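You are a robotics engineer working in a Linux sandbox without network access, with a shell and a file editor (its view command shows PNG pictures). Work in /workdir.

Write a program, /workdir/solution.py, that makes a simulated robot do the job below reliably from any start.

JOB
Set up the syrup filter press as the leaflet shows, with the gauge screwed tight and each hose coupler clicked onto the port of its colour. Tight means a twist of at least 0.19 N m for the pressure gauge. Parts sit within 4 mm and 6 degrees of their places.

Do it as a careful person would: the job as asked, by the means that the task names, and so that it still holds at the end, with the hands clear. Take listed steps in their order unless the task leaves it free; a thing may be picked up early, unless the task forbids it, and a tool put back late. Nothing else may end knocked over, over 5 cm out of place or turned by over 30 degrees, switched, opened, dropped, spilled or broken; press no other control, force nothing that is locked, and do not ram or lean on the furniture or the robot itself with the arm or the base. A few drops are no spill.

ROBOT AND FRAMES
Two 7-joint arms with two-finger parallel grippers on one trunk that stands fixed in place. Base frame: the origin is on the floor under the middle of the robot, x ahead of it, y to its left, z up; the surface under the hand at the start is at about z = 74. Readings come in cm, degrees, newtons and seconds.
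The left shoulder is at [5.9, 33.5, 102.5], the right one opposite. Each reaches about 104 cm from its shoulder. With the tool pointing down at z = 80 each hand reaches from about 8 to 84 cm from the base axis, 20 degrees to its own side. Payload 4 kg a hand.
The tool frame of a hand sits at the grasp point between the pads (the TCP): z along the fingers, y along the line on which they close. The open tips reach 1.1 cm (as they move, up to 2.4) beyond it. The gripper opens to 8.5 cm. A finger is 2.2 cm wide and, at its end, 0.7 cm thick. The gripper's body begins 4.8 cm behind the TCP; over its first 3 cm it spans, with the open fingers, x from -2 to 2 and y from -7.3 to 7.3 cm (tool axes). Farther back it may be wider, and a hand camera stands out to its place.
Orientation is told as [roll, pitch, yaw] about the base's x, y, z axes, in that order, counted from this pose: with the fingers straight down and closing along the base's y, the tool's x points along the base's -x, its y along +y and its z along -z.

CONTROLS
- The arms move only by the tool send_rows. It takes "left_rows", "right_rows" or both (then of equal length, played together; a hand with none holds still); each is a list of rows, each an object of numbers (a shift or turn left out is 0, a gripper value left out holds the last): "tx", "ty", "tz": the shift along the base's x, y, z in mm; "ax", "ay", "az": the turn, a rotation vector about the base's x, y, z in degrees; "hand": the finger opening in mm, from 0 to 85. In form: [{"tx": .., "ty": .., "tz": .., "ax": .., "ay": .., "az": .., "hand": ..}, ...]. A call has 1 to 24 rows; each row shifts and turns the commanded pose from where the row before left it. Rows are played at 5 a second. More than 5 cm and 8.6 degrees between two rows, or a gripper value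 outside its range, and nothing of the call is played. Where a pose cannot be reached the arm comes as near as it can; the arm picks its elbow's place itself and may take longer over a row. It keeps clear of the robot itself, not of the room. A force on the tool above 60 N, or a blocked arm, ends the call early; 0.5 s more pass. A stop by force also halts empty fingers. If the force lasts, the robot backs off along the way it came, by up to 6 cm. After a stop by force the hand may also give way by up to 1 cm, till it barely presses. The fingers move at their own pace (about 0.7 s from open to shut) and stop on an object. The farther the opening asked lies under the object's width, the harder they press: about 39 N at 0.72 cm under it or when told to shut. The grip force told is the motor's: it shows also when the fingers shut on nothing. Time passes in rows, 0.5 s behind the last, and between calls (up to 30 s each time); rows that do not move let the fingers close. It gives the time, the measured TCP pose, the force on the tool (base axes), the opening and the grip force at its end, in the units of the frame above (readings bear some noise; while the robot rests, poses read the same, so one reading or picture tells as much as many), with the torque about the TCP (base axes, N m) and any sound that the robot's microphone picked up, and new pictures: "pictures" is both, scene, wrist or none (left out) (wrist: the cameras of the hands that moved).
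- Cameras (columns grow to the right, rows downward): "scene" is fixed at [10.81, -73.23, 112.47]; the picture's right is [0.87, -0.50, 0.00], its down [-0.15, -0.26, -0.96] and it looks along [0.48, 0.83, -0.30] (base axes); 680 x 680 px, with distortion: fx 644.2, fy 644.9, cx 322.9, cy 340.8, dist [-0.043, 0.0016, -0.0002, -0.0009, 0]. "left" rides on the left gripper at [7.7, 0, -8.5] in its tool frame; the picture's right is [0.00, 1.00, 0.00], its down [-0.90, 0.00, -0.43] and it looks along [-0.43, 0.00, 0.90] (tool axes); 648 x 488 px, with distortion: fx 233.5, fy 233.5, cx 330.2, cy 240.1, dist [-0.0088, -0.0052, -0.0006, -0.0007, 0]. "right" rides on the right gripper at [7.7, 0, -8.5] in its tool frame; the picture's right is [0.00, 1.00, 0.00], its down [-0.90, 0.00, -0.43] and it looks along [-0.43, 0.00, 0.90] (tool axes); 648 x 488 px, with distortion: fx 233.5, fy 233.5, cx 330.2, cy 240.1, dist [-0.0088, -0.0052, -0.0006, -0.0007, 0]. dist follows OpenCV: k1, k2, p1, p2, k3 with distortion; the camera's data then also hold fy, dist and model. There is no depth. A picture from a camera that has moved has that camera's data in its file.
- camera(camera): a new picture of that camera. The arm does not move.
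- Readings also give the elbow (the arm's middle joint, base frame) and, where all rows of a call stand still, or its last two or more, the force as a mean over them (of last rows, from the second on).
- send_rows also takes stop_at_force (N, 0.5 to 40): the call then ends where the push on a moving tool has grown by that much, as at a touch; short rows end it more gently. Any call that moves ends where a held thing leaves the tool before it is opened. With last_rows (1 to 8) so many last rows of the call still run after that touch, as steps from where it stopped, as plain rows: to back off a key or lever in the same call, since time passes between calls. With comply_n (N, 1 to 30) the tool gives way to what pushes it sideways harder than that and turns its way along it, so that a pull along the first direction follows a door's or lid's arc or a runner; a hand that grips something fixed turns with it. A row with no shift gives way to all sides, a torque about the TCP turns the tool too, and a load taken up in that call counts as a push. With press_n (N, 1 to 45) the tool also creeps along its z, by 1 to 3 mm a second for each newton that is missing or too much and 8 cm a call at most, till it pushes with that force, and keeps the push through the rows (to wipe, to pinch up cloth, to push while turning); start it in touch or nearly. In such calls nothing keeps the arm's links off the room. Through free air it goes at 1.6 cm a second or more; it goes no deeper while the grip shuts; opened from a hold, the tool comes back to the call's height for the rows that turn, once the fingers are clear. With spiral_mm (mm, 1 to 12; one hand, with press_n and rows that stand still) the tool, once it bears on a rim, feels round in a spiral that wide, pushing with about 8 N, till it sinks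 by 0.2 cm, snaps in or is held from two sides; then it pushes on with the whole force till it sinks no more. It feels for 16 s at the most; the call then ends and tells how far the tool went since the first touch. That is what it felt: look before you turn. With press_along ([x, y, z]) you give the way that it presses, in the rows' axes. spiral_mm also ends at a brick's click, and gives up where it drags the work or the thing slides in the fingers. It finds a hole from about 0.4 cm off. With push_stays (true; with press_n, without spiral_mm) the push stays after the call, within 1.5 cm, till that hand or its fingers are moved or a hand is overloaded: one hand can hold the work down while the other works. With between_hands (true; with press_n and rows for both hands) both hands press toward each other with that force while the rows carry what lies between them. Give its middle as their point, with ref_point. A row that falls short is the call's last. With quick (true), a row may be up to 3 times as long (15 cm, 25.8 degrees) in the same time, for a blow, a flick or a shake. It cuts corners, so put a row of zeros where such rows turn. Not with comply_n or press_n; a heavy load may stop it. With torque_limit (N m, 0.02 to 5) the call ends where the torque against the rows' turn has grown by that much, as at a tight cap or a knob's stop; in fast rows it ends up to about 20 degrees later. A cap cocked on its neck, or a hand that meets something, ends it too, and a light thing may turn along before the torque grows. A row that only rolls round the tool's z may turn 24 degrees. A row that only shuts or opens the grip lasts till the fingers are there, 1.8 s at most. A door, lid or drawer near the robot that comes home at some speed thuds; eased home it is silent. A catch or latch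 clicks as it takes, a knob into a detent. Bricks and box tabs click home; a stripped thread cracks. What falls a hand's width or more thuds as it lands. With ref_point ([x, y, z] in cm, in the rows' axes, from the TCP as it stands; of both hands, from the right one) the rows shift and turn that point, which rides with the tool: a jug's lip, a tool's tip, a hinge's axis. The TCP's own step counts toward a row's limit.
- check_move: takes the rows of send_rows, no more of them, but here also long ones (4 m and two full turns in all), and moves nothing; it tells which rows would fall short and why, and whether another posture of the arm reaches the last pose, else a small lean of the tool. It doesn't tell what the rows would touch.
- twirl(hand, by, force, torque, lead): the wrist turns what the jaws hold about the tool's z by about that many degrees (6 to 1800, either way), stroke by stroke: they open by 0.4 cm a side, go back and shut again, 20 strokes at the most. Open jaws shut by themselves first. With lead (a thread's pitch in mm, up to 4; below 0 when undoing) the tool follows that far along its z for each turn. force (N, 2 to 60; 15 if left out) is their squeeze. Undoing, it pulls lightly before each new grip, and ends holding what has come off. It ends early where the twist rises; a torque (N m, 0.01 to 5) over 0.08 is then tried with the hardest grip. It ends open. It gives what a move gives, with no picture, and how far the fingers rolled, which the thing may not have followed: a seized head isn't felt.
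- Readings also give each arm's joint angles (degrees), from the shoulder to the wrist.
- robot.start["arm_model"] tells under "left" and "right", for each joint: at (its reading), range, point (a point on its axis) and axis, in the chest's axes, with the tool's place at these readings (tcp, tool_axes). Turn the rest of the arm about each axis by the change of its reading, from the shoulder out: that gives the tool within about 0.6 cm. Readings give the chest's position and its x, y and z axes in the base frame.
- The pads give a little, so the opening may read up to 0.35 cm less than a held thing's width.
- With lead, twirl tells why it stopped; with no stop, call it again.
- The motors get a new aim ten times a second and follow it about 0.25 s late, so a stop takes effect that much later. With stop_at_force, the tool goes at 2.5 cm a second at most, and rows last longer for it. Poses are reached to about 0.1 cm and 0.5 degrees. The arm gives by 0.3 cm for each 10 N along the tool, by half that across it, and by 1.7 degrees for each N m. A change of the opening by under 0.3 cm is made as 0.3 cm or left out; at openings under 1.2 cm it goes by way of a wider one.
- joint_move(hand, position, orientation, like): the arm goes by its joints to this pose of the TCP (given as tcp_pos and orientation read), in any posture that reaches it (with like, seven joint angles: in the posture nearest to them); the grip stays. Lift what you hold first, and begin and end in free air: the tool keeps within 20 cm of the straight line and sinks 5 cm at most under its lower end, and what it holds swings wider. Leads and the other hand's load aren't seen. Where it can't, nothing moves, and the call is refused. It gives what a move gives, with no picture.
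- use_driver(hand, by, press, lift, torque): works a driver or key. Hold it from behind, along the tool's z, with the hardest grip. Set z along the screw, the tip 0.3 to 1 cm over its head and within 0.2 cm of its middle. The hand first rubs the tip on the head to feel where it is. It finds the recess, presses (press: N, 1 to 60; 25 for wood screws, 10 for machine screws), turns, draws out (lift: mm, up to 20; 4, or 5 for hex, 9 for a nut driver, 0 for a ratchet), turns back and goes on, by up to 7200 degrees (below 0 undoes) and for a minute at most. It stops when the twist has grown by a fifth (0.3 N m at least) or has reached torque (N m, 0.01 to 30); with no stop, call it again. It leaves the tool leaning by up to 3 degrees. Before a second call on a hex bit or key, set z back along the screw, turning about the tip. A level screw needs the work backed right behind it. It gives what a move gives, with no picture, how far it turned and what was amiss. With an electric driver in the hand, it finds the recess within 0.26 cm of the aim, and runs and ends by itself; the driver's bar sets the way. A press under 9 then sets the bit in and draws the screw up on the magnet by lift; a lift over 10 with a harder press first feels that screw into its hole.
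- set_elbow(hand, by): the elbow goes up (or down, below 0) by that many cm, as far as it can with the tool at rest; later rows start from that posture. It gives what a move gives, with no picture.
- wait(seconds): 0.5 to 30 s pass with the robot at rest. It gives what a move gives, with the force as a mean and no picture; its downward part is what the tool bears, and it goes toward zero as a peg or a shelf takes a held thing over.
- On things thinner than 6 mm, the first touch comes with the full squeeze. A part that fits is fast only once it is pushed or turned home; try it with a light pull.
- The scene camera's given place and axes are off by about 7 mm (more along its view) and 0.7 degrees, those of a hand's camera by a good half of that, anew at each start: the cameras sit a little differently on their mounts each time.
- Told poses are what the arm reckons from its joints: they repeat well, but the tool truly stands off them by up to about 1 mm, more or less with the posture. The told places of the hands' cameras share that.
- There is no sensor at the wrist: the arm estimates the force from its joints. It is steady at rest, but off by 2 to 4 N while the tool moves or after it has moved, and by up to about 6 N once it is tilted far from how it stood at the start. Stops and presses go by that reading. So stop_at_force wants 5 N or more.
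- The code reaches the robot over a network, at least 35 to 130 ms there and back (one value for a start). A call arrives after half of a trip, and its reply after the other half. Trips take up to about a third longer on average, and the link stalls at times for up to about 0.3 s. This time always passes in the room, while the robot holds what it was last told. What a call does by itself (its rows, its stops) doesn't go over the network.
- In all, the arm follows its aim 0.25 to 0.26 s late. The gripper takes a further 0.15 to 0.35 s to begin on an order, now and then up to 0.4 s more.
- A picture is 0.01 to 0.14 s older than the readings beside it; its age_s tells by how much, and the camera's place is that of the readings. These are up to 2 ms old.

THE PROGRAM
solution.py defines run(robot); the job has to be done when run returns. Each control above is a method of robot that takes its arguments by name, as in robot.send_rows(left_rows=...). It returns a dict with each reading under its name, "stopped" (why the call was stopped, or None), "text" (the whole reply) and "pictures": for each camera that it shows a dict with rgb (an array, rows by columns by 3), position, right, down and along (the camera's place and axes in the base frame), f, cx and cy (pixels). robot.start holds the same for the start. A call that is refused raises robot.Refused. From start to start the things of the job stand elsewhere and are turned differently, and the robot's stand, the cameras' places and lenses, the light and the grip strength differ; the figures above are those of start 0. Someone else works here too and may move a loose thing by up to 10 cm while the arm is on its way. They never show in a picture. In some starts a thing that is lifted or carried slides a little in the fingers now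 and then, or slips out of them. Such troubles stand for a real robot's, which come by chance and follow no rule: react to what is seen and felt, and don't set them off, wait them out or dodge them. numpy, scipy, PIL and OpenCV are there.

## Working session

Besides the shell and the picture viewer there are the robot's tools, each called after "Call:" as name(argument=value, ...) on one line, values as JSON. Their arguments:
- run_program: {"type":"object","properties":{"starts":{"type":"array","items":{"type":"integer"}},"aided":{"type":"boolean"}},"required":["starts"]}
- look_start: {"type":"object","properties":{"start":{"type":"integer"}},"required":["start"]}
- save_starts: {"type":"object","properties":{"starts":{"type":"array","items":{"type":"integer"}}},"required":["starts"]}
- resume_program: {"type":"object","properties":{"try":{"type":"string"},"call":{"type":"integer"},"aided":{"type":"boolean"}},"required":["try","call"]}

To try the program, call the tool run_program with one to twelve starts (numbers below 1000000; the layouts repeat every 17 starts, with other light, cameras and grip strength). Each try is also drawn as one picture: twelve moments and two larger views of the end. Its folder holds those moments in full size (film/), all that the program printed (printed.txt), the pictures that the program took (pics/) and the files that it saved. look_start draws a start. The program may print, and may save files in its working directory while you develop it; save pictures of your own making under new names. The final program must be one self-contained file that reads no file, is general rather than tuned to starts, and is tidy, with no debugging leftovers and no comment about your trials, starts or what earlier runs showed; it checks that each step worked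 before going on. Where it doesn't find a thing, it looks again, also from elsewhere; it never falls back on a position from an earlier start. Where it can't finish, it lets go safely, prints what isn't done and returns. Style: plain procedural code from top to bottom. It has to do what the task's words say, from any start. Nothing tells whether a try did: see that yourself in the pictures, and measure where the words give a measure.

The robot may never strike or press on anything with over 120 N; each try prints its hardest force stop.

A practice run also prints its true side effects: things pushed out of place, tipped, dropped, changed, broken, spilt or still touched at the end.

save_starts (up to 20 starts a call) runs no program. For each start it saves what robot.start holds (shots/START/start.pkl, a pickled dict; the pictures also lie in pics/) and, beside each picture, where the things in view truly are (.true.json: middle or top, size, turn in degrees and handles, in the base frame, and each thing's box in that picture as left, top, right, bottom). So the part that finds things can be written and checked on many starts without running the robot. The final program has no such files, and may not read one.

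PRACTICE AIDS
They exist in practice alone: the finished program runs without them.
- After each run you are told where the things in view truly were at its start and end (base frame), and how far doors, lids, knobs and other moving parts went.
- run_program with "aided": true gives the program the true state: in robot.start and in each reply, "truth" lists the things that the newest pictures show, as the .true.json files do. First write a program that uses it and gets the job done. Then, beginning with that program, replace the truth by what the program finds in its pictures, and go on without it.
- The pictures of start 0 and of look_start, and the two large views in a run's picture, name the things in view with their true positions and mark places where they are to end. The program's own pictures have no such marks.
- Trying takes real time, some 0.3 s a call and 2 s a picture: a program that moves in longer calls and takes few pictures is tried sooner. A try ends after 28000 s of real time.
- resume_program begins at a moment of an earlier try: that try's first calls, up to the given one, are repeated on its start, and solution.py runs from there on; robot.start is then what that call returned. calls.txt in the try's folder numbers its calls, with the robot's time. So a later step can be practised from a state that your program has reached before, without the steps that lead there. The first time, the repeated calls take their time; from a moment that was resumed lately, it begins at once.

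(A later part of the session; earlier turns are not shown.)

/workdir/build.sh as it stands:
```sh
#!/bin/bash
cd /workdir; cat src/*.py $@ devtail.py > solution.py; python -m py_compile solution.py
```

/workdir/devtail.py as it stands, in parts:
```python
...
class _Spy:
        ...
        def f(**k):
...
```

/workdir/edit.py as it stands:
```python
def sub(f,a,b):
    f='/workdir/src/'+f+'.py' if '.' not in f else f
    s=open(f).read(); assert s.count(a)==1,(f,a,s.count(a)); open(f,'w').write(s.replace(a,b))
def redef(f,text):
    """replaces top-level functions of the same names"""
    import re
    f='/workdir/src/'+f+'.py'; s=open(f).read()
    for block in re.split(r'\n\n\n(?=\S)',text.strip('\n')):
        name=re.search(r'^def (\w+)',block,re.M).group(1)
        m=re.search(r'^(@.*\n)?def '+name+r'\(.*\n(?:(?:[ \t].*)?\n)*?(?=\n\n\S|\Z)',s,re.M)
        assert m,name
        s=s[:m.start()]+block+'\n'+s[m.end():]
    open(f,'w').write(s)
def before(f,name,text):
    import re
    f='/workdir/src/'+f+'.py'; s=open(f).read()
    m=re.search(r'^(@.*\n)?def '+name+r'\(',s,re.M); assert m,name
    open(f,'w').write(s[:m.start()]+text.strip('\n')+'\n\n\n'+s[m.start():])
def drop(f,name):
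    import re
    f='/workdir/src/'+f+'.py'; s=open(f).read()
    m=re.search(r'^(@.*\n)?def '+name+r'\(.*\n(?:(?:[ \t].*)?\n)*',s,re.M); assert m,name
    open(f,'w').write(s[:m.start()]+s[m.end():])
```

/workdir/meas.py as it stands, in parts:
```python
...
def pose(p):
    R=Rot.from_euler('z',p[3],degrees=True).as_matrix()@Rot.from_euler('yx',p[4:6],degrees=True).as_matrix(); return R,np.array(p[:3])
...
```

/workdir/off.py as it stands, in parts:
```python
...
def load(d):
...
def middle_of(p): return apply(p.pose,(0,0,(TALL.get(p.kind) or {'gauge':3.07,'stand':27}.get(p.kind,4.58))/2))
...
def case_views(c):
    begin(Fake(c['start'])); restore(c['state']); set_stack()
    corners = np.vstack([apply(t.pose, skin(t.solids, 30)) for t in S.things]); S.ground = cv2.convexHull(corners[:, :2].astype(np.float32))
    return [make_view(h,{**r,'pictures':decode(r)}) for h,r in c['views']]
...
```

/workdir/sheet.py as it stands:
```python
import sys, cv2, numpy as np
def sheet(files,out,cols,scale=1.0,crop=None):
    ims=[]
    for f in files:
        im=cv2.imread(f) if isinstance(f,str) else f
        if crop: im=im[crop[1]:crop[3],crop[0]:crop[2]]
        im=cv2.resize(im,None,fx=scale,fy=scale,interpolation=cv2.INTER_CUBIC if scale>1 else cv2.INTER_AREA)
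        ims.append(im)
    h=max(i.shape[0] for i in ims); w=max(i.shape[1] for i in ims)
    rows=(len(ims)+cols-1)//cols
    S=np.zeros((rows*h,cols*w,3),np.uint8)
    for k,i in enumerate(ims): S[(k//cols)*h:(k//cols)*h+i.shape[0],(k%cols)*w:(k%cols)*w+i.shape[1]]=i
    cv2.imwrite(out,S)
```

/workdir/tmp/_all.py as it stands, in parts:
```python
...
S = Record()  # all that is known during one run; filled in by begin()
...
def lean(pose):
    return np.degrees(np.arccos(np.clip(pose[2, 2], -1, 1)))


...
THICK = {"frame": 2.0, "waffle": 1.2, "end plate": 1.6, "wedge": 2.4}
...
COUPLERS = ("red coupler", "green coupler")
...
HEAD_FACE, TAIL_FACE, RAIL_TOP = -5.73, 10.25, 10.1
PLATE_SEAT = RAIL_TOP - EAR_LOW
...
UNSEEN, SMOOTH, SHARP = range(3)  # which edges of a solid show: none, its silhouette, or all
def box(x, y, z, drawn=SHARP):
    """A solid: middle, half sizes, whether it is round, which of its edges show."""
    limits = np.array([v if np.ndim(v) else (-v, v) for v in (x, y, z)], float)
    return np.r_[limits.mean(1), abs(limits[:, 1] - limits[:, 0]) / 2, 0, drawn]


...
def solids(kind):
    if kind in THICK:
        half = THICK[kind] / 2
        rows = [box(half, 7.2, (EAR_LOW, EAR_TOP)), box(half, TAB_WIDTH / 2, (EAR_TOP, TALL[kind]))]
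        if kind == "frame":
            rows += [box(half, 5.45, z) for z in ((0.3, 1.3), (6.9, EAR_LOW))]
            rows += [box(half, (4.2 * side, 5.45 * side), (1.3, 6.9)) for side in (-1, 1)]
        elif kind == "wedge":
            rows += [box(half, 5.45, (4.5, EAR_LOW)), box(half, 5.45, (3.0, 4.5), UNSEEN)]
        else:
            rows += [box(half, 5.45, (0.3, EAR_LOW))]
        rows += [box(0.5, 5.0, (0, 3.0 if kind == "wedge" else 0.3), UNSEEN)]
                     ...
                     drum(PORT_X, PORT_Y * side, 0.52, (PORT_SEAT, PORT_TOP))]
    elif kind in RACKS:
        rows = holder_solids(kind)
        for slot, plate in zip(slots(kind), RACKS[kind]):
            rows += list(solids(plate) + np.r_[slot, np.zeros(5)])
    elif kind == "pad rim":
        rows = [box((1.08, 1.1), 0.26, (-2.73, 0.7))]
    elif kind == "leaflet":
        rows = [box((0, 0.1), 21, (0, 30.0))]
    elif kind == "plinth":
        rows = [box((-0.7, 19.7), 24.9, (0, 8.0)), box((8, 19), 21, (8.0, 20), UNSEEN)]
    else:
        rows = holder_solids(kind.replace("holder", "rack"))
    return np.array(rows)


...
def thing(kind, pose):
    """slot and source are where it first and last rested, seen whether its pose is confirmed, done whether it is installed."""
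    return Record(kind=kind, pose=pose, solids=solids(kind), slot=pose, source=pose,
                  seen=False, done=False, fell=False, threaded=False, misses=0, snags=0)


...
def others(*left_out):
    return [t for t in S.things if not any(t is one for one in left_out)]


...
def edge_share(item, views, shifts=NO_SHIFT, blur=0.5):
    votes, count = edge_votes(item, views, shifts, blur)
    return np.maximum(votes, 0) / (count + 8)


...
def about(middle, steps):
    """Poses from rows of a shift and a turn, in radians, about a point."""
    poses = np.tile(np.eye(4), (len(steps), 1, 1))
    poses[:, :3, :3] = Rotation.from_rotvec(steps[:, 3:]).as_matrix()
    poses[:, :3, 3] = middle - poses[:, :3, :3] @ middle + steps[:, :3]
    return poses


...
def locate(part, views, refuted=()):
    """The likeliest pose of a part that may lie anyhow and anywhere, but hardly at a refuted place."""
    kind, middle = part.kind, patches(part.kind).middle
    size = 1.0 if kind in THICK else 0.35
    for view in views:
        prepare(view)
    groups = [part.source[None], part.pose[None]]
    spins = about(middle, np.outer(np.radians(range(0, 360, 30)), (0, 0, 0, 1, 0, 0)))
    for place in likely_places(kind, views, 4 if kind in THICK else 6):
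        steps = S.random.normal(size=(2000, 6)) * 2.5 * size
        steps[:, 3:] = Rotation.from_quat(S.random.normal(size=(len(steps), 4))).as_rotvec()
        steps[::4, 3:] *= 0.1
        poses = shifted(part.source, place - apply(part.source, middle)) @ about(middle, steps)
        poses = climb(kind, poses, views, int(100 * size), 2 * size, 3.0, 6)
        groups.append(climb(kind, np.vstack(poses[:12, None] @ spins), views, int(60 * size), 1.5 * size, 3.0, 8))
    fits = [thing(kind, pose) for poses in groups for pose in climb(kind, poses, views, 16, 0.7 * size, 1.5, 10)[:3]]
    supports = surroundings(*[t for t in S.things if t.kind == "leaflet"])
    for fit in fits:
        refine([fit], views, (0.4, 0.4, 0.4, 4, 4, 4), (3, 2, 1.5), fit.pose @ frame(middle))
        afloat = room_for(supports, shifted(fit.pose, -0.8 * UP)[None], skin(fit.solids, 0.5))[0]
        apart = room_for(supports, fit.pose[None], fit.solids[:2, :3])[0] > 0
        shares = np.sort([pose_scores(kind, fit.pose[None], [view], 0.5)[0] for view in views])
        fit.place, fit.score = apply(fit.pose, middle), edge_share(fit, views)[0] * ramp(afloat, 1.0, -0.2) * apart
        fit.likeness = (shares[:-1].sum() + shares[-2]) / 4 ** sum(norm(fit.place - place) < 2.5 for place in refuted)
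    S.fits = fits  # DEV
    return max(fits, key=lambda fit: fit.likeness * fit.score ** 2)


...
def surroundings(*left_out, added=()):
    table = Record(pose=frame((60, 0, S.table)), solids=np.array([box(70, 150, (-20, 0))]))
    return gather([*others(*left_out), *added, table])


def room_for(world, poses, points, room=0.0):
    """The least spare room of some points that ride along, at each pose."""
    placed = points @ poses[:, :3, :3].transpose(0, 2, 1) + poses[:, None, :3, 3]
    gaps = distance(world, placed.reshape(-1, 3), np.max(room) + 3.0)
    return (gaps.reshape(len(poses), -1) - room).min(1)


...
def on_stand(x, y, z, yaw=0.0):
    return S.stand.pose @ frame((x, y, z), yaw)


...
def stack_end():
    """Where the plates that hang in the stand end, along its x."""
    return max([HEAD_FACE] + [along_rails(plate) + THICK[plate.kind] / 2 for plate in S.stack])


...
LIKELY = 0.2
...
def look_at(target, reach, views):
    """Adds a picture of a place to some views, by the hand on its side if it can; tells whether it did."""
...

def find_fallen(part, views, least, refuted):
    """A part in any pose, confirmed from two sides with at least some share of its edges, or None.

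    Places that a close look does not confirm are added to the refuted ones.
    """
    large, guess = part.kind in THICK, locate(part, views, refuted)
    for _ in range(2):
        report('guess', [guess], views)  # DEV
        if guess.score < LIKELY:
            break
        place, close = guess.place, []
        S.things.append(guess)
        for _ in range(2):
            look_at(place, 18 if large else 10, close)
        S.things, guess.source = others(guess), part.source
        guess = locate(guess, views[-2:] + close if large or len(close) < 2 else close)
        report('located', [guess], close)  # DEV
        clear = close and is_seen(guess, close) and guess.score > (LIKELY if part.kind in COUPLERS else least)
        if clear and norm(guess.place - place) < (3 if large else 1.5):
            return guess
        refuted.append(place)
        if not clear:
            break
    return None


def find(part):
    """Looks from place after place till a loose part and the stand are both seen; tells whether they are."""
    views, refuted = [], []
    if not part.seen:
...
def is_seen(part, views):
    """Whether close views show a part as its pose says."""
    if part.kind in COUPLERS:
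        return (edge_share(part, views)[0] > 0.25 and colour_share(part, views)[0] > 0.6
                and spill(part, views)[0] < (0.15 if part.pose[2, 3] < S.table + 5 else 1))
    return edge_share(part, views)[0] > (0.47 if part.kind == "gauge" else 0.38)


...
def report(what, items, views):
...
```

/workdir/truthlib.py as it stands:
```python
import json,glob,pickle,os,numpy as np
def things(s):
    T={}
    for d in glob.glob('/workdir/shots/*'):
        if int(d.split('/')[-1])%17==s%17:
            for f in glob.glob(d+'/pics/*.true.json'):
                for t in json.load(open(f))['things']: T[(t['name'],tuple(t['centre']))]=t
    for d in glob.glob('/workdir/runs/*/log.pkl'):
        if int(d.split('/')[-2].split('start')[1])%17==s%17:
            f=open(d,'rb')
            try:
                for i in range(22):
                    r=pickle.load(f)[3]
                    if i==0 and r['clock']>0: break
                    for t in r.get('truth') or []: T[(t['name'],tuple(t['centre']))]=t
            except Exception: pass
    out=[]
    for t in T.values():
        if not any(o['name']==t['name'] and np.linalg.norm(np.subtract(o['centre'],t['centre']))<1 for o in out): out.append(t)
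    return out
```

View /workdir/tmp/s.png

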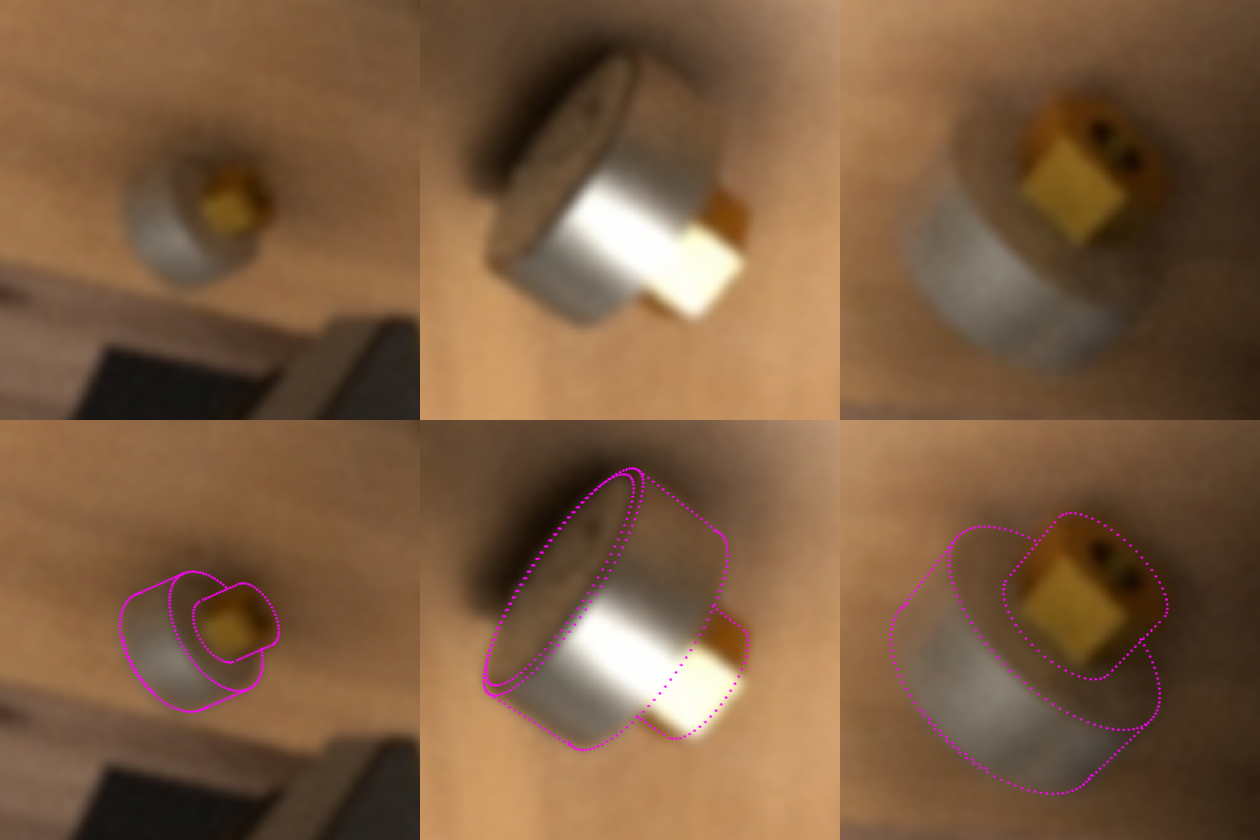

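```bash
cd /workdir && ./py - <<'E'
from edit import *
sub('a_base','rows = [box((0, 0.1), 21, (0, 30.0))]','rows = [box((0, 0.1), 21, (0, 30.0)), box((0.1, 8), 21, (0, 30.0), UNSEEN)]')
sub('b_wsearch','''        apart = room_for(supports, fit.pose[None], fit.solids[:2, :3])[0] > 0''','''        apart = room_for(surroundings(), fit.pose[None], np.vstack([fit.solids[:2, :3], middle]))[0] > 0''')
sub('b_wsearch','''    spins = about(''','''    if kind in THICK:
        groups.append(np.array([on_stand(x, 0, PLATE_SEAT) for x in np.linspace(stack_end(), TAIL_FACE, 30)]))
    spins = about(''')
sub('f_steps','''    return edge_share(part, views)[0] > (0.47 if part.kind == "gauge" else 0.38)''','''    return edge_share(part, views)[0] > (0.38 if part.kind in THICK else 0.47 if lean(part.pose) < 10 else 0.25)''')
redef('e_steps','''def find_fallen(part, views, least, refuted):
    """A part in any pose, confirmed from two sides with at least some share of its edges, or None.

    A small part that stays just where it was guessed needs fewer edges. Places that a
    close look does not confirm are added to the refuted ones.
    """
    large, guess = part.kind in THICK, locate(part, views, refuted)
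    for _ in range(3):
        report('guess', [guess], views)  # DEV
        if guess.score < LIKELY:
            break
        close, guess.source = [], part.source
        S.things.append(guess)
        for _ in range(2):
            look_at(guess.place, 18 if large else 10, close)
        S.things = others(guess)
        fit = locate(guess, views[-2:] + close if large or len(close) < 2 else close)
        report('located', [fit], close)  # DEV
        moved = norm(fit.place - guess.place)
        steady = not large and moved < 0.4 and lean(inv(guess.pose) @ fit.pose) < 10 and fit.score > 0.3
        clear = close and is_seen(fit, close) and (steady or fit.score > (LIKELY if part.kind in COUPLERS else least))
        if clear and moved < (3 if large else 1.5):
            return fit
        refuted.append(guess.place)
        if not clear:
            break
        guess = fit
    return None
''')
E
cat > t_locate2.py <<'E'
from off import *
C=pickle.load(open('tmp/drops2.pkl','rb')); N=int(sys.argv[1]); pick=[int(a) for a in sys.argv[2:]]
for i in pick:
    c=C[i]; V=case_views(c)[:N]; S.ground=c['ground']; t0=time.process_time()
    p=thing(c['kind'],c['pose']); p.source=c['source']; f=locate(p,V); T=c['true']
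    print(i,c['kind'],'err',norm(middle_of(f)-T['centre']).round(2),middle_of(f).round(),'tilt',lean(f.pose).round(),T['tilt'],'score',round(f.score,2),'t',round(time.process_time()-t0),flush=True)
E
(./py t_locate2.py 3 17 18 19 22 24 25 27 28 29 > tmp/a.txt 2>&1 &); ./py t_locate2.py 3 32 38 39 40 41 43 44 45 23 26 33 1; cat tmp/a.txt
```

```text
32 waffle err 0.28 [ 54. -15.  76.] tilt 85.0 83 score 0.67 t 10
38 frame err 0.11 [64. 24. 83.] tilt 57.0 57 score 0.74 t 9
39 waffle err 0.25 [ 74. -16.  75.] tilt 89.0 86 score 0.74 t 8
40 frame err 1.3 [47. 40. 85.] tilt 149.0 0 score 0.45 t 11
41 gauge err 0.21 [31. 44. 76.] tilt 87.0 91 score 0.42 t 6
43 gauge err 0.05 [38. 33. 76.] tilt 178.0 180 score 0.6 t 6
44 frame err 0.06 [52. 19. 79.] tilt 82.0 82 score 0.61 t 11
45 waffle err 0.35 [ 25. -27.  75.] tilt 87.0 90 score 0.77 t 9
23 end plate err 40.21 [38. -2. 76.] tilt 89.0 77 score 0.32 t 12
26 frame err 92.17 [56.  9. 81.] tilt 77.0 90 score 0.34 t 12
33 waffle err 86.77 [63. 11. 76.] tilt 88.0 90 score 0.31 t 7
1 waffle err 34.93 [46. -8. 80.] tilt 79.0 148 score 0.3 t 8
17 frame err 121.84 [ 59.  32. 103.] tilt 22.0 90 score 0.0 t 11
18 waffle err 27.81 [86. 30. 84.] tilt 43.0 17 score 0.5 t 10
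19 end plate err 0.06 [47. 52. 81.] tilt 0.0 0 score 0.64 t 10
22 frame err 0.11 [41. 27. 85.] tilt 0.0 0 score 0.67 t 10
24 frame err 1.68 [55.  5. 85.] tilt 150.0 40 score 0.33 t 8
25 waffle err 0.07 [ 56. -12.  83.] tilt 53.0 53 score 0.66 t 8
27 frame err 0.12 [50. 29. 81.] tilt 0.0 0 score 0.68 t 10
28 waffle err 0.07 [49.  0. 82.] tilt 0.0 0 score 0.62 t 10
29 end plate err 34.58 [50. -5. 80.] tilt 145.0 84 score 0.23 t 11
```

```bash
cd /workdir && ./pr 027_start95 . 200 | sed -n "/DROPPED waffle/,\$p" | grep -E -v 'mounts|set_e|camera' | sed 's/ T \[[^]]*\]//; s/  */ /g' | awk '!/^ #/ || /stop|heard|w [0-7]/' | cut -c1-150 | head -24
```

```text
DROPPED waffle 4 15 [47.94, -25.7, 103.02]
 #234 482.8 send_ r [53.27, -27.11, 103.41] [-13.0, -7.5, -119.3] F [-2.4, -1.4, 0.7] w 0.0 stops so far: 1
 #235 484.9 send_ r [53.27, -27.12, 103.41] [-13.0, -7.5, -119.3] F [-2.3, -1.4, 0.8] w 8.51 stops so far: 1
 #238 488.1 send_ r [50.15, -18.03, 104.04] [0.2, -0.1, -60.0] F [0.7, 0.2, 0.2] w 8.51 stops so far: 1
 #241 491.9 send_ r [50.11, -40.0, 104.0] [0.1, 0.0, -60.1] F [0.7, 0.5, -1.3] w 8.51 stops so far: 1
guess waffle [ 24.53 -27.39 74.82 22.1 -83.79 14.55] edge 0.77 col 1.0 err [0.23 0.01 0.22] true yaw 74.0 tilt 90
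 #244 499.8 send_ r [30.38, -28.21, 91.97] [-13.1, 7.6, -61.0] F [2.5, -1.5, -0.1] w 8.51 stops so far: 1
 #247 503.2 send_ r [29.07, -33.99, 90.76] [-25.2, 5.5, -132.1] F [2.4, -0.9, 1.2] w 8.51 stops so far: 1
 #248 504.6 send_ r [28.76, -35.54, 90.46] [-30.2, 0.0, -149.9] F [0.8, -0.3, 0.8] w 8.51 stops so far: 1
located waffle [ 24.56 -27.38 74.91 21.76 -83.61 -166.22] edge 0.69 col 1.0 err [0.26 0.02 0.31] true yaw 74.0 tilt 90
AGAIN waffle
PLAN waffle l3.0/-70:1.8
 #251 515.9 send_ r [32.0, -73.36, 110.07] [0.0, 0.0, -179.8] F [0.1, 0.0, -0.4] w 8.51 stops so far: 1
 #252 check ['left hand would fall short: row 23, 24 (row 23: the arm would meet the other arm; short by 1.2 cm and 1.0 degrees; no clear posture reac
 #253 check ['left hand would fall short: row 23, 24 (row 23: the arm would meet the other arm; short by 1.2 cm and 1.0 degrees; no clear posture reac
 #254 check ['left hand would fall short: row 23, 24 (row 23: the arm would meet the other arm; short by 0.9 cm and 1.0 degrees; no clear posture reac
 #255 check ['left hand would fall short: row 23, 24 (row 23: the arm would meet the other arm; short by 1.6 cm and 1.0 degrees; no clear posture reac
PLAN waffle l3.0/-70:2.2
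 #256 check ['left hand would fall short: row 23, 24 (row 23: the arm would meet the other arm; short by 1.1 cm and 1.0 degrees; no clear posture reac
 #257 check ['left hand would fall short: row 23, 24 (row 23: the arm would meet the other arm; short by 1.1 cm and 1.0 degrees; no clear posture reac
 #258 check ['left hand would fall short: row 23, 24 (row 23: the arm would meet the other arm; short by 1.5 cm and 1.0 degrees; no clear posture reac
 #259 check ['left hand would fall short: row 23, 24 (row 23: the arm would meet the other arm; short by 0.7 cm and 0.0 degrees; no clear posture reac
PLAN waffle l3.0/-70g:3.0
 #260 check ['left hand would fall short: row 23, 24 (row 23: the arm would meet the other arm; short by 1.2 cm and 1.0 degrees; no clear posture reac
```

```bash
cd /workdir && ./pr 027_start95 . 200 | sed -n "/DROPPED waffle/,\$p" | grep -E -v 'mounts|set_e|camera|check' | sed 's/ T \[[^]]*\]//; s/  */ /g; s/stops so far: .//' | awk '!/^ #/ || /stop|heard|w [0-7]/' | cut -c1-150 | sed -n 14,50p; ./pr 027_start95 'stopped' 330 | grep -v stop_at | head -3
```

```text
AGAIN waffle
PLAN waffle l3.0/90g:3.0
 #300 572.2 send_ l [28.03, 20.09, 100.05] [0.9, -0.3, 103.0] F [0.1, -0.4, 1.6] w 4.0 
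 #301 575.4 send_ l [24.47, -4.27, 91.05] [1.4, 1.6, 59.2] F [0.1, 0.2, 0.9] w 4.0 
 #303 579.8 send_ l [20.8, -28.63, 82.06] [0.0, 3.4, 15.4] F [-0.3, 1.2, 0.1] w 4.0 
 #305 582.0 send_ l [20.84, -28.62, 82.1] [0.0, 3.4, 15.4] F [-1.5, 0.5, 0.9] w 4.32 
track waffle [ 24.52 -27.69 74.86 18.78 -84.74 -167.53] edge 0.44 col 0.98 err [ 0.22 -0.29 0.26] true yaw 74.0 tilt 90
 #307 585.1 send_ l {'stop_at_force': 10} [20.36, -28.67, 77.16] [0.3, 3.0, 12.6] F [-2.4, 3.0, 2.5] w 4.32 
 #308 587.1 send_ l [20.36, -28.7, 77.31] [-0.1, 2.9, 12.6] F [-2.1, 0.5, 3.4] w 0.0 
 #309 589.5 send_ l [20.39, -28.7, 77.35] [0.0, 2.6, 12.8] F [0.3, 1.5, 0.9] w 4.23 
 #310 591.2 send_ l [20.69, -28.59, 82.08] [-0.1, 3.1, 12.8] F [-0.2, 1.5, -0.4] w 4.23 
 #312 594.9 send_ l [24.98, -0.2, 92.6] [1.0, 1.6, 53.5] F [-2.5, -0.3, 1.8] w 4.23 
 #313 598.5 send_ l [29.32, 28.23, 103.06] [0.6, 0.2, 93.7] F [-1.8, 0.7, -0.9] w 4.23 
 #314 601.0 send_ l [32.07, 46.5, 109.81] [0.2, 0.0, 120.0] F [-0.2, 0.1, -0.1] w 4.23 
guess waffle [ 23.61 -24.6 74.74 18.51 -88.98 9.95] edge 0.64 col 1.0 err [ 0.01 -0.1 0.14] true yaw 115.0 tilt 90
located waffle [ 23.9 -24.54 74.96 17.5 -84.03 10.31] edge 0.68 col 1.0 err [ 0.3 -0.04 0.36] true yaw 115.0 tilt 90
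AGAIN waffle
PLAN waffle l3.0/90g:3.1
 #335 649.7 send_ l [28.1, 22.31, 100.53] [1.5, -0.3, 83.9] F [-0.7, 0.7, 0.9] w 4.23 
 #336 652.7 send_ l [24.58, 0.35, 92.04] [2.3, 1.4, 50.7] F [-0.2, 2.5, 1.4] w 4.23 
 #337 656.0 send_ l [20.25, -25.61, 82.06] [1.3, 3.9, 11.9] F [0.4, 0.8, 1.1] w 4.23 
track waffle [ 23.91 -24.41 74.96 19.4 -83.61 11.61] edge 0.42 col 1.0 err [0.31 0.09 0.36] true yaw 115.0 tilt 90
 #339 659.1 send_ l {'stop_at_force': 10} [19.8, -25.57, 77.42] [1.5, 4.1, 12.8] F [-0.4, 1.8, 3.6] w 4.23 
 #340 660.9 send_ l [19.98, -25.51, 77.23] [1.7, 4.2, 13.3] F [0.8, 0.2, 1.6] w 0.0 
 #341 662.6 send_ l [19.92, -25.5, 77.27] [1.7, 4.2, 13.3] F [0.8, 0.0, -0.3] w 4.21 
 #342 664.4 send_ l [20.35, -25.53, 82.25] [1.7, 4.2, 13.3] F [-0.9, 0.1, 2.0] w 4.21 
 #344 668.2 send_ l [24.88, 2.37, 93.01] [2.4, 1.2, 54.7] F [-0.6, 1.2, 0.0] w 4.21 
 #345 671.5 send_ l [29.02, 28.39, 103.03] [1.3, 0.0, 93.1] F [-1.3, 1.1, 2.0] w 4.21 heard: thud 
 #346 674.1 send_ l [31.87, 46.38, 109.99] [-0.1, 0.1, 120.1] F [-0.3, 0.9, 0.4] w 4.21 
guess waffle [ 80.55 -23.6 92.47 0.75 27.33 -144.8 ] edge 0.53 col 0.71 err [ 39.45 -23.2 9.97] true yaw -104.0 tilt 0
located waffle [ 82.28 -18.12 90.87 -83.47 1.5 85.8 ] edge 0.18 col 1.0 err [ 41.18 -17.72 8.37] true yaw -104.0 tilt 0
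guess waffle [ 74.39 -25.32 93.73 -12.83 -22.02 168.77] edge 0.53 col 0.71 err [ 33.29 -24.92 11.23] true yaw -104.0 tilt 0
located waffle [ 43.72 2.45 75.85 -22.82 -85.94 -26.48] edge 0.28 col 0.71 err [ 1.92 -0.25 -6.65] true yaw -104.0 tilt 0
guess waffle [ 43.83 2.82 76.57 -21.02 -83.48 -27.56] edge 0.66 col 0.71 err [ 2.03 0.12 -5.93] true yaw -104.0 tilt 0
 #386 755.3 send_ l [36.47, 30.65, 103.55] [4.7, 3.8, 144.0] F [0.1, 1.6, 1.0] w 4.21 
 #387 758.4 send_ l [43.34, 7.26, 93.95] [15.1, 0.2, -179.9] F [-0.8, 1.4, 1.6] w 4.21 
located waffle [ 42.2 -1.15 79.53 -150.15 12.93 88.75] edge 0.17 col 0.71 err [ 1.1 -0.75 -2.97] true yaw -104.0 tilt 0
   #95 209.3 send_ r  [63.05, -41.13, 80.49] [-19.8, 52.7, -113.0] F [-1.2, 1.2, 0.6] T [-0.19, -0.34, -0.35] w 4.23 the right forearm leant on something, up to 25 N stops so far: 1 stopped in row 9: the arm was blocked
```

```bash
cd /workdir && ./build.sh && wc -l solution.py src/*.py && ls && ls runs 2>/dev/null | tail -3
```

```text
  2233 solution.py
   292 src/a_base.py
   369 src/b_vision.py
   169 src/b_wsearch.py
   339 src/c_arm.py
   287 src/d_plan.py
   254 src/e_steps.py
   475 src/f_steps.py
    17 src/y_dev.py
  4435 total
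__pycache__
build.sh
cmp34
devlib.py
devtail.py
dist.py
edit.py
geo.py
m1.py
m2.py
m3.py
meas.py
mkdrops.py
mkdrops2.py
mkstate.py
off.py
pics
pr
py
runs
seg
sheet.py
shots
slides.py
solution.py
src
start0
t_cal.py
t_detect.py
t_drift.py
t_fallen.py
t_flat.py
t_flip.py
t_gauge.py
t_held.py
t_locate.py
t_locate2.py
t_map.py
t_nook.py
t_pick.py
t_plan.py
t_pocket.py
t_rack.py
t_route.py
t_small.py
t_survey.py
t_watch.py
tmp
truthlib.py
027_start93
027_start94
027_start95
```

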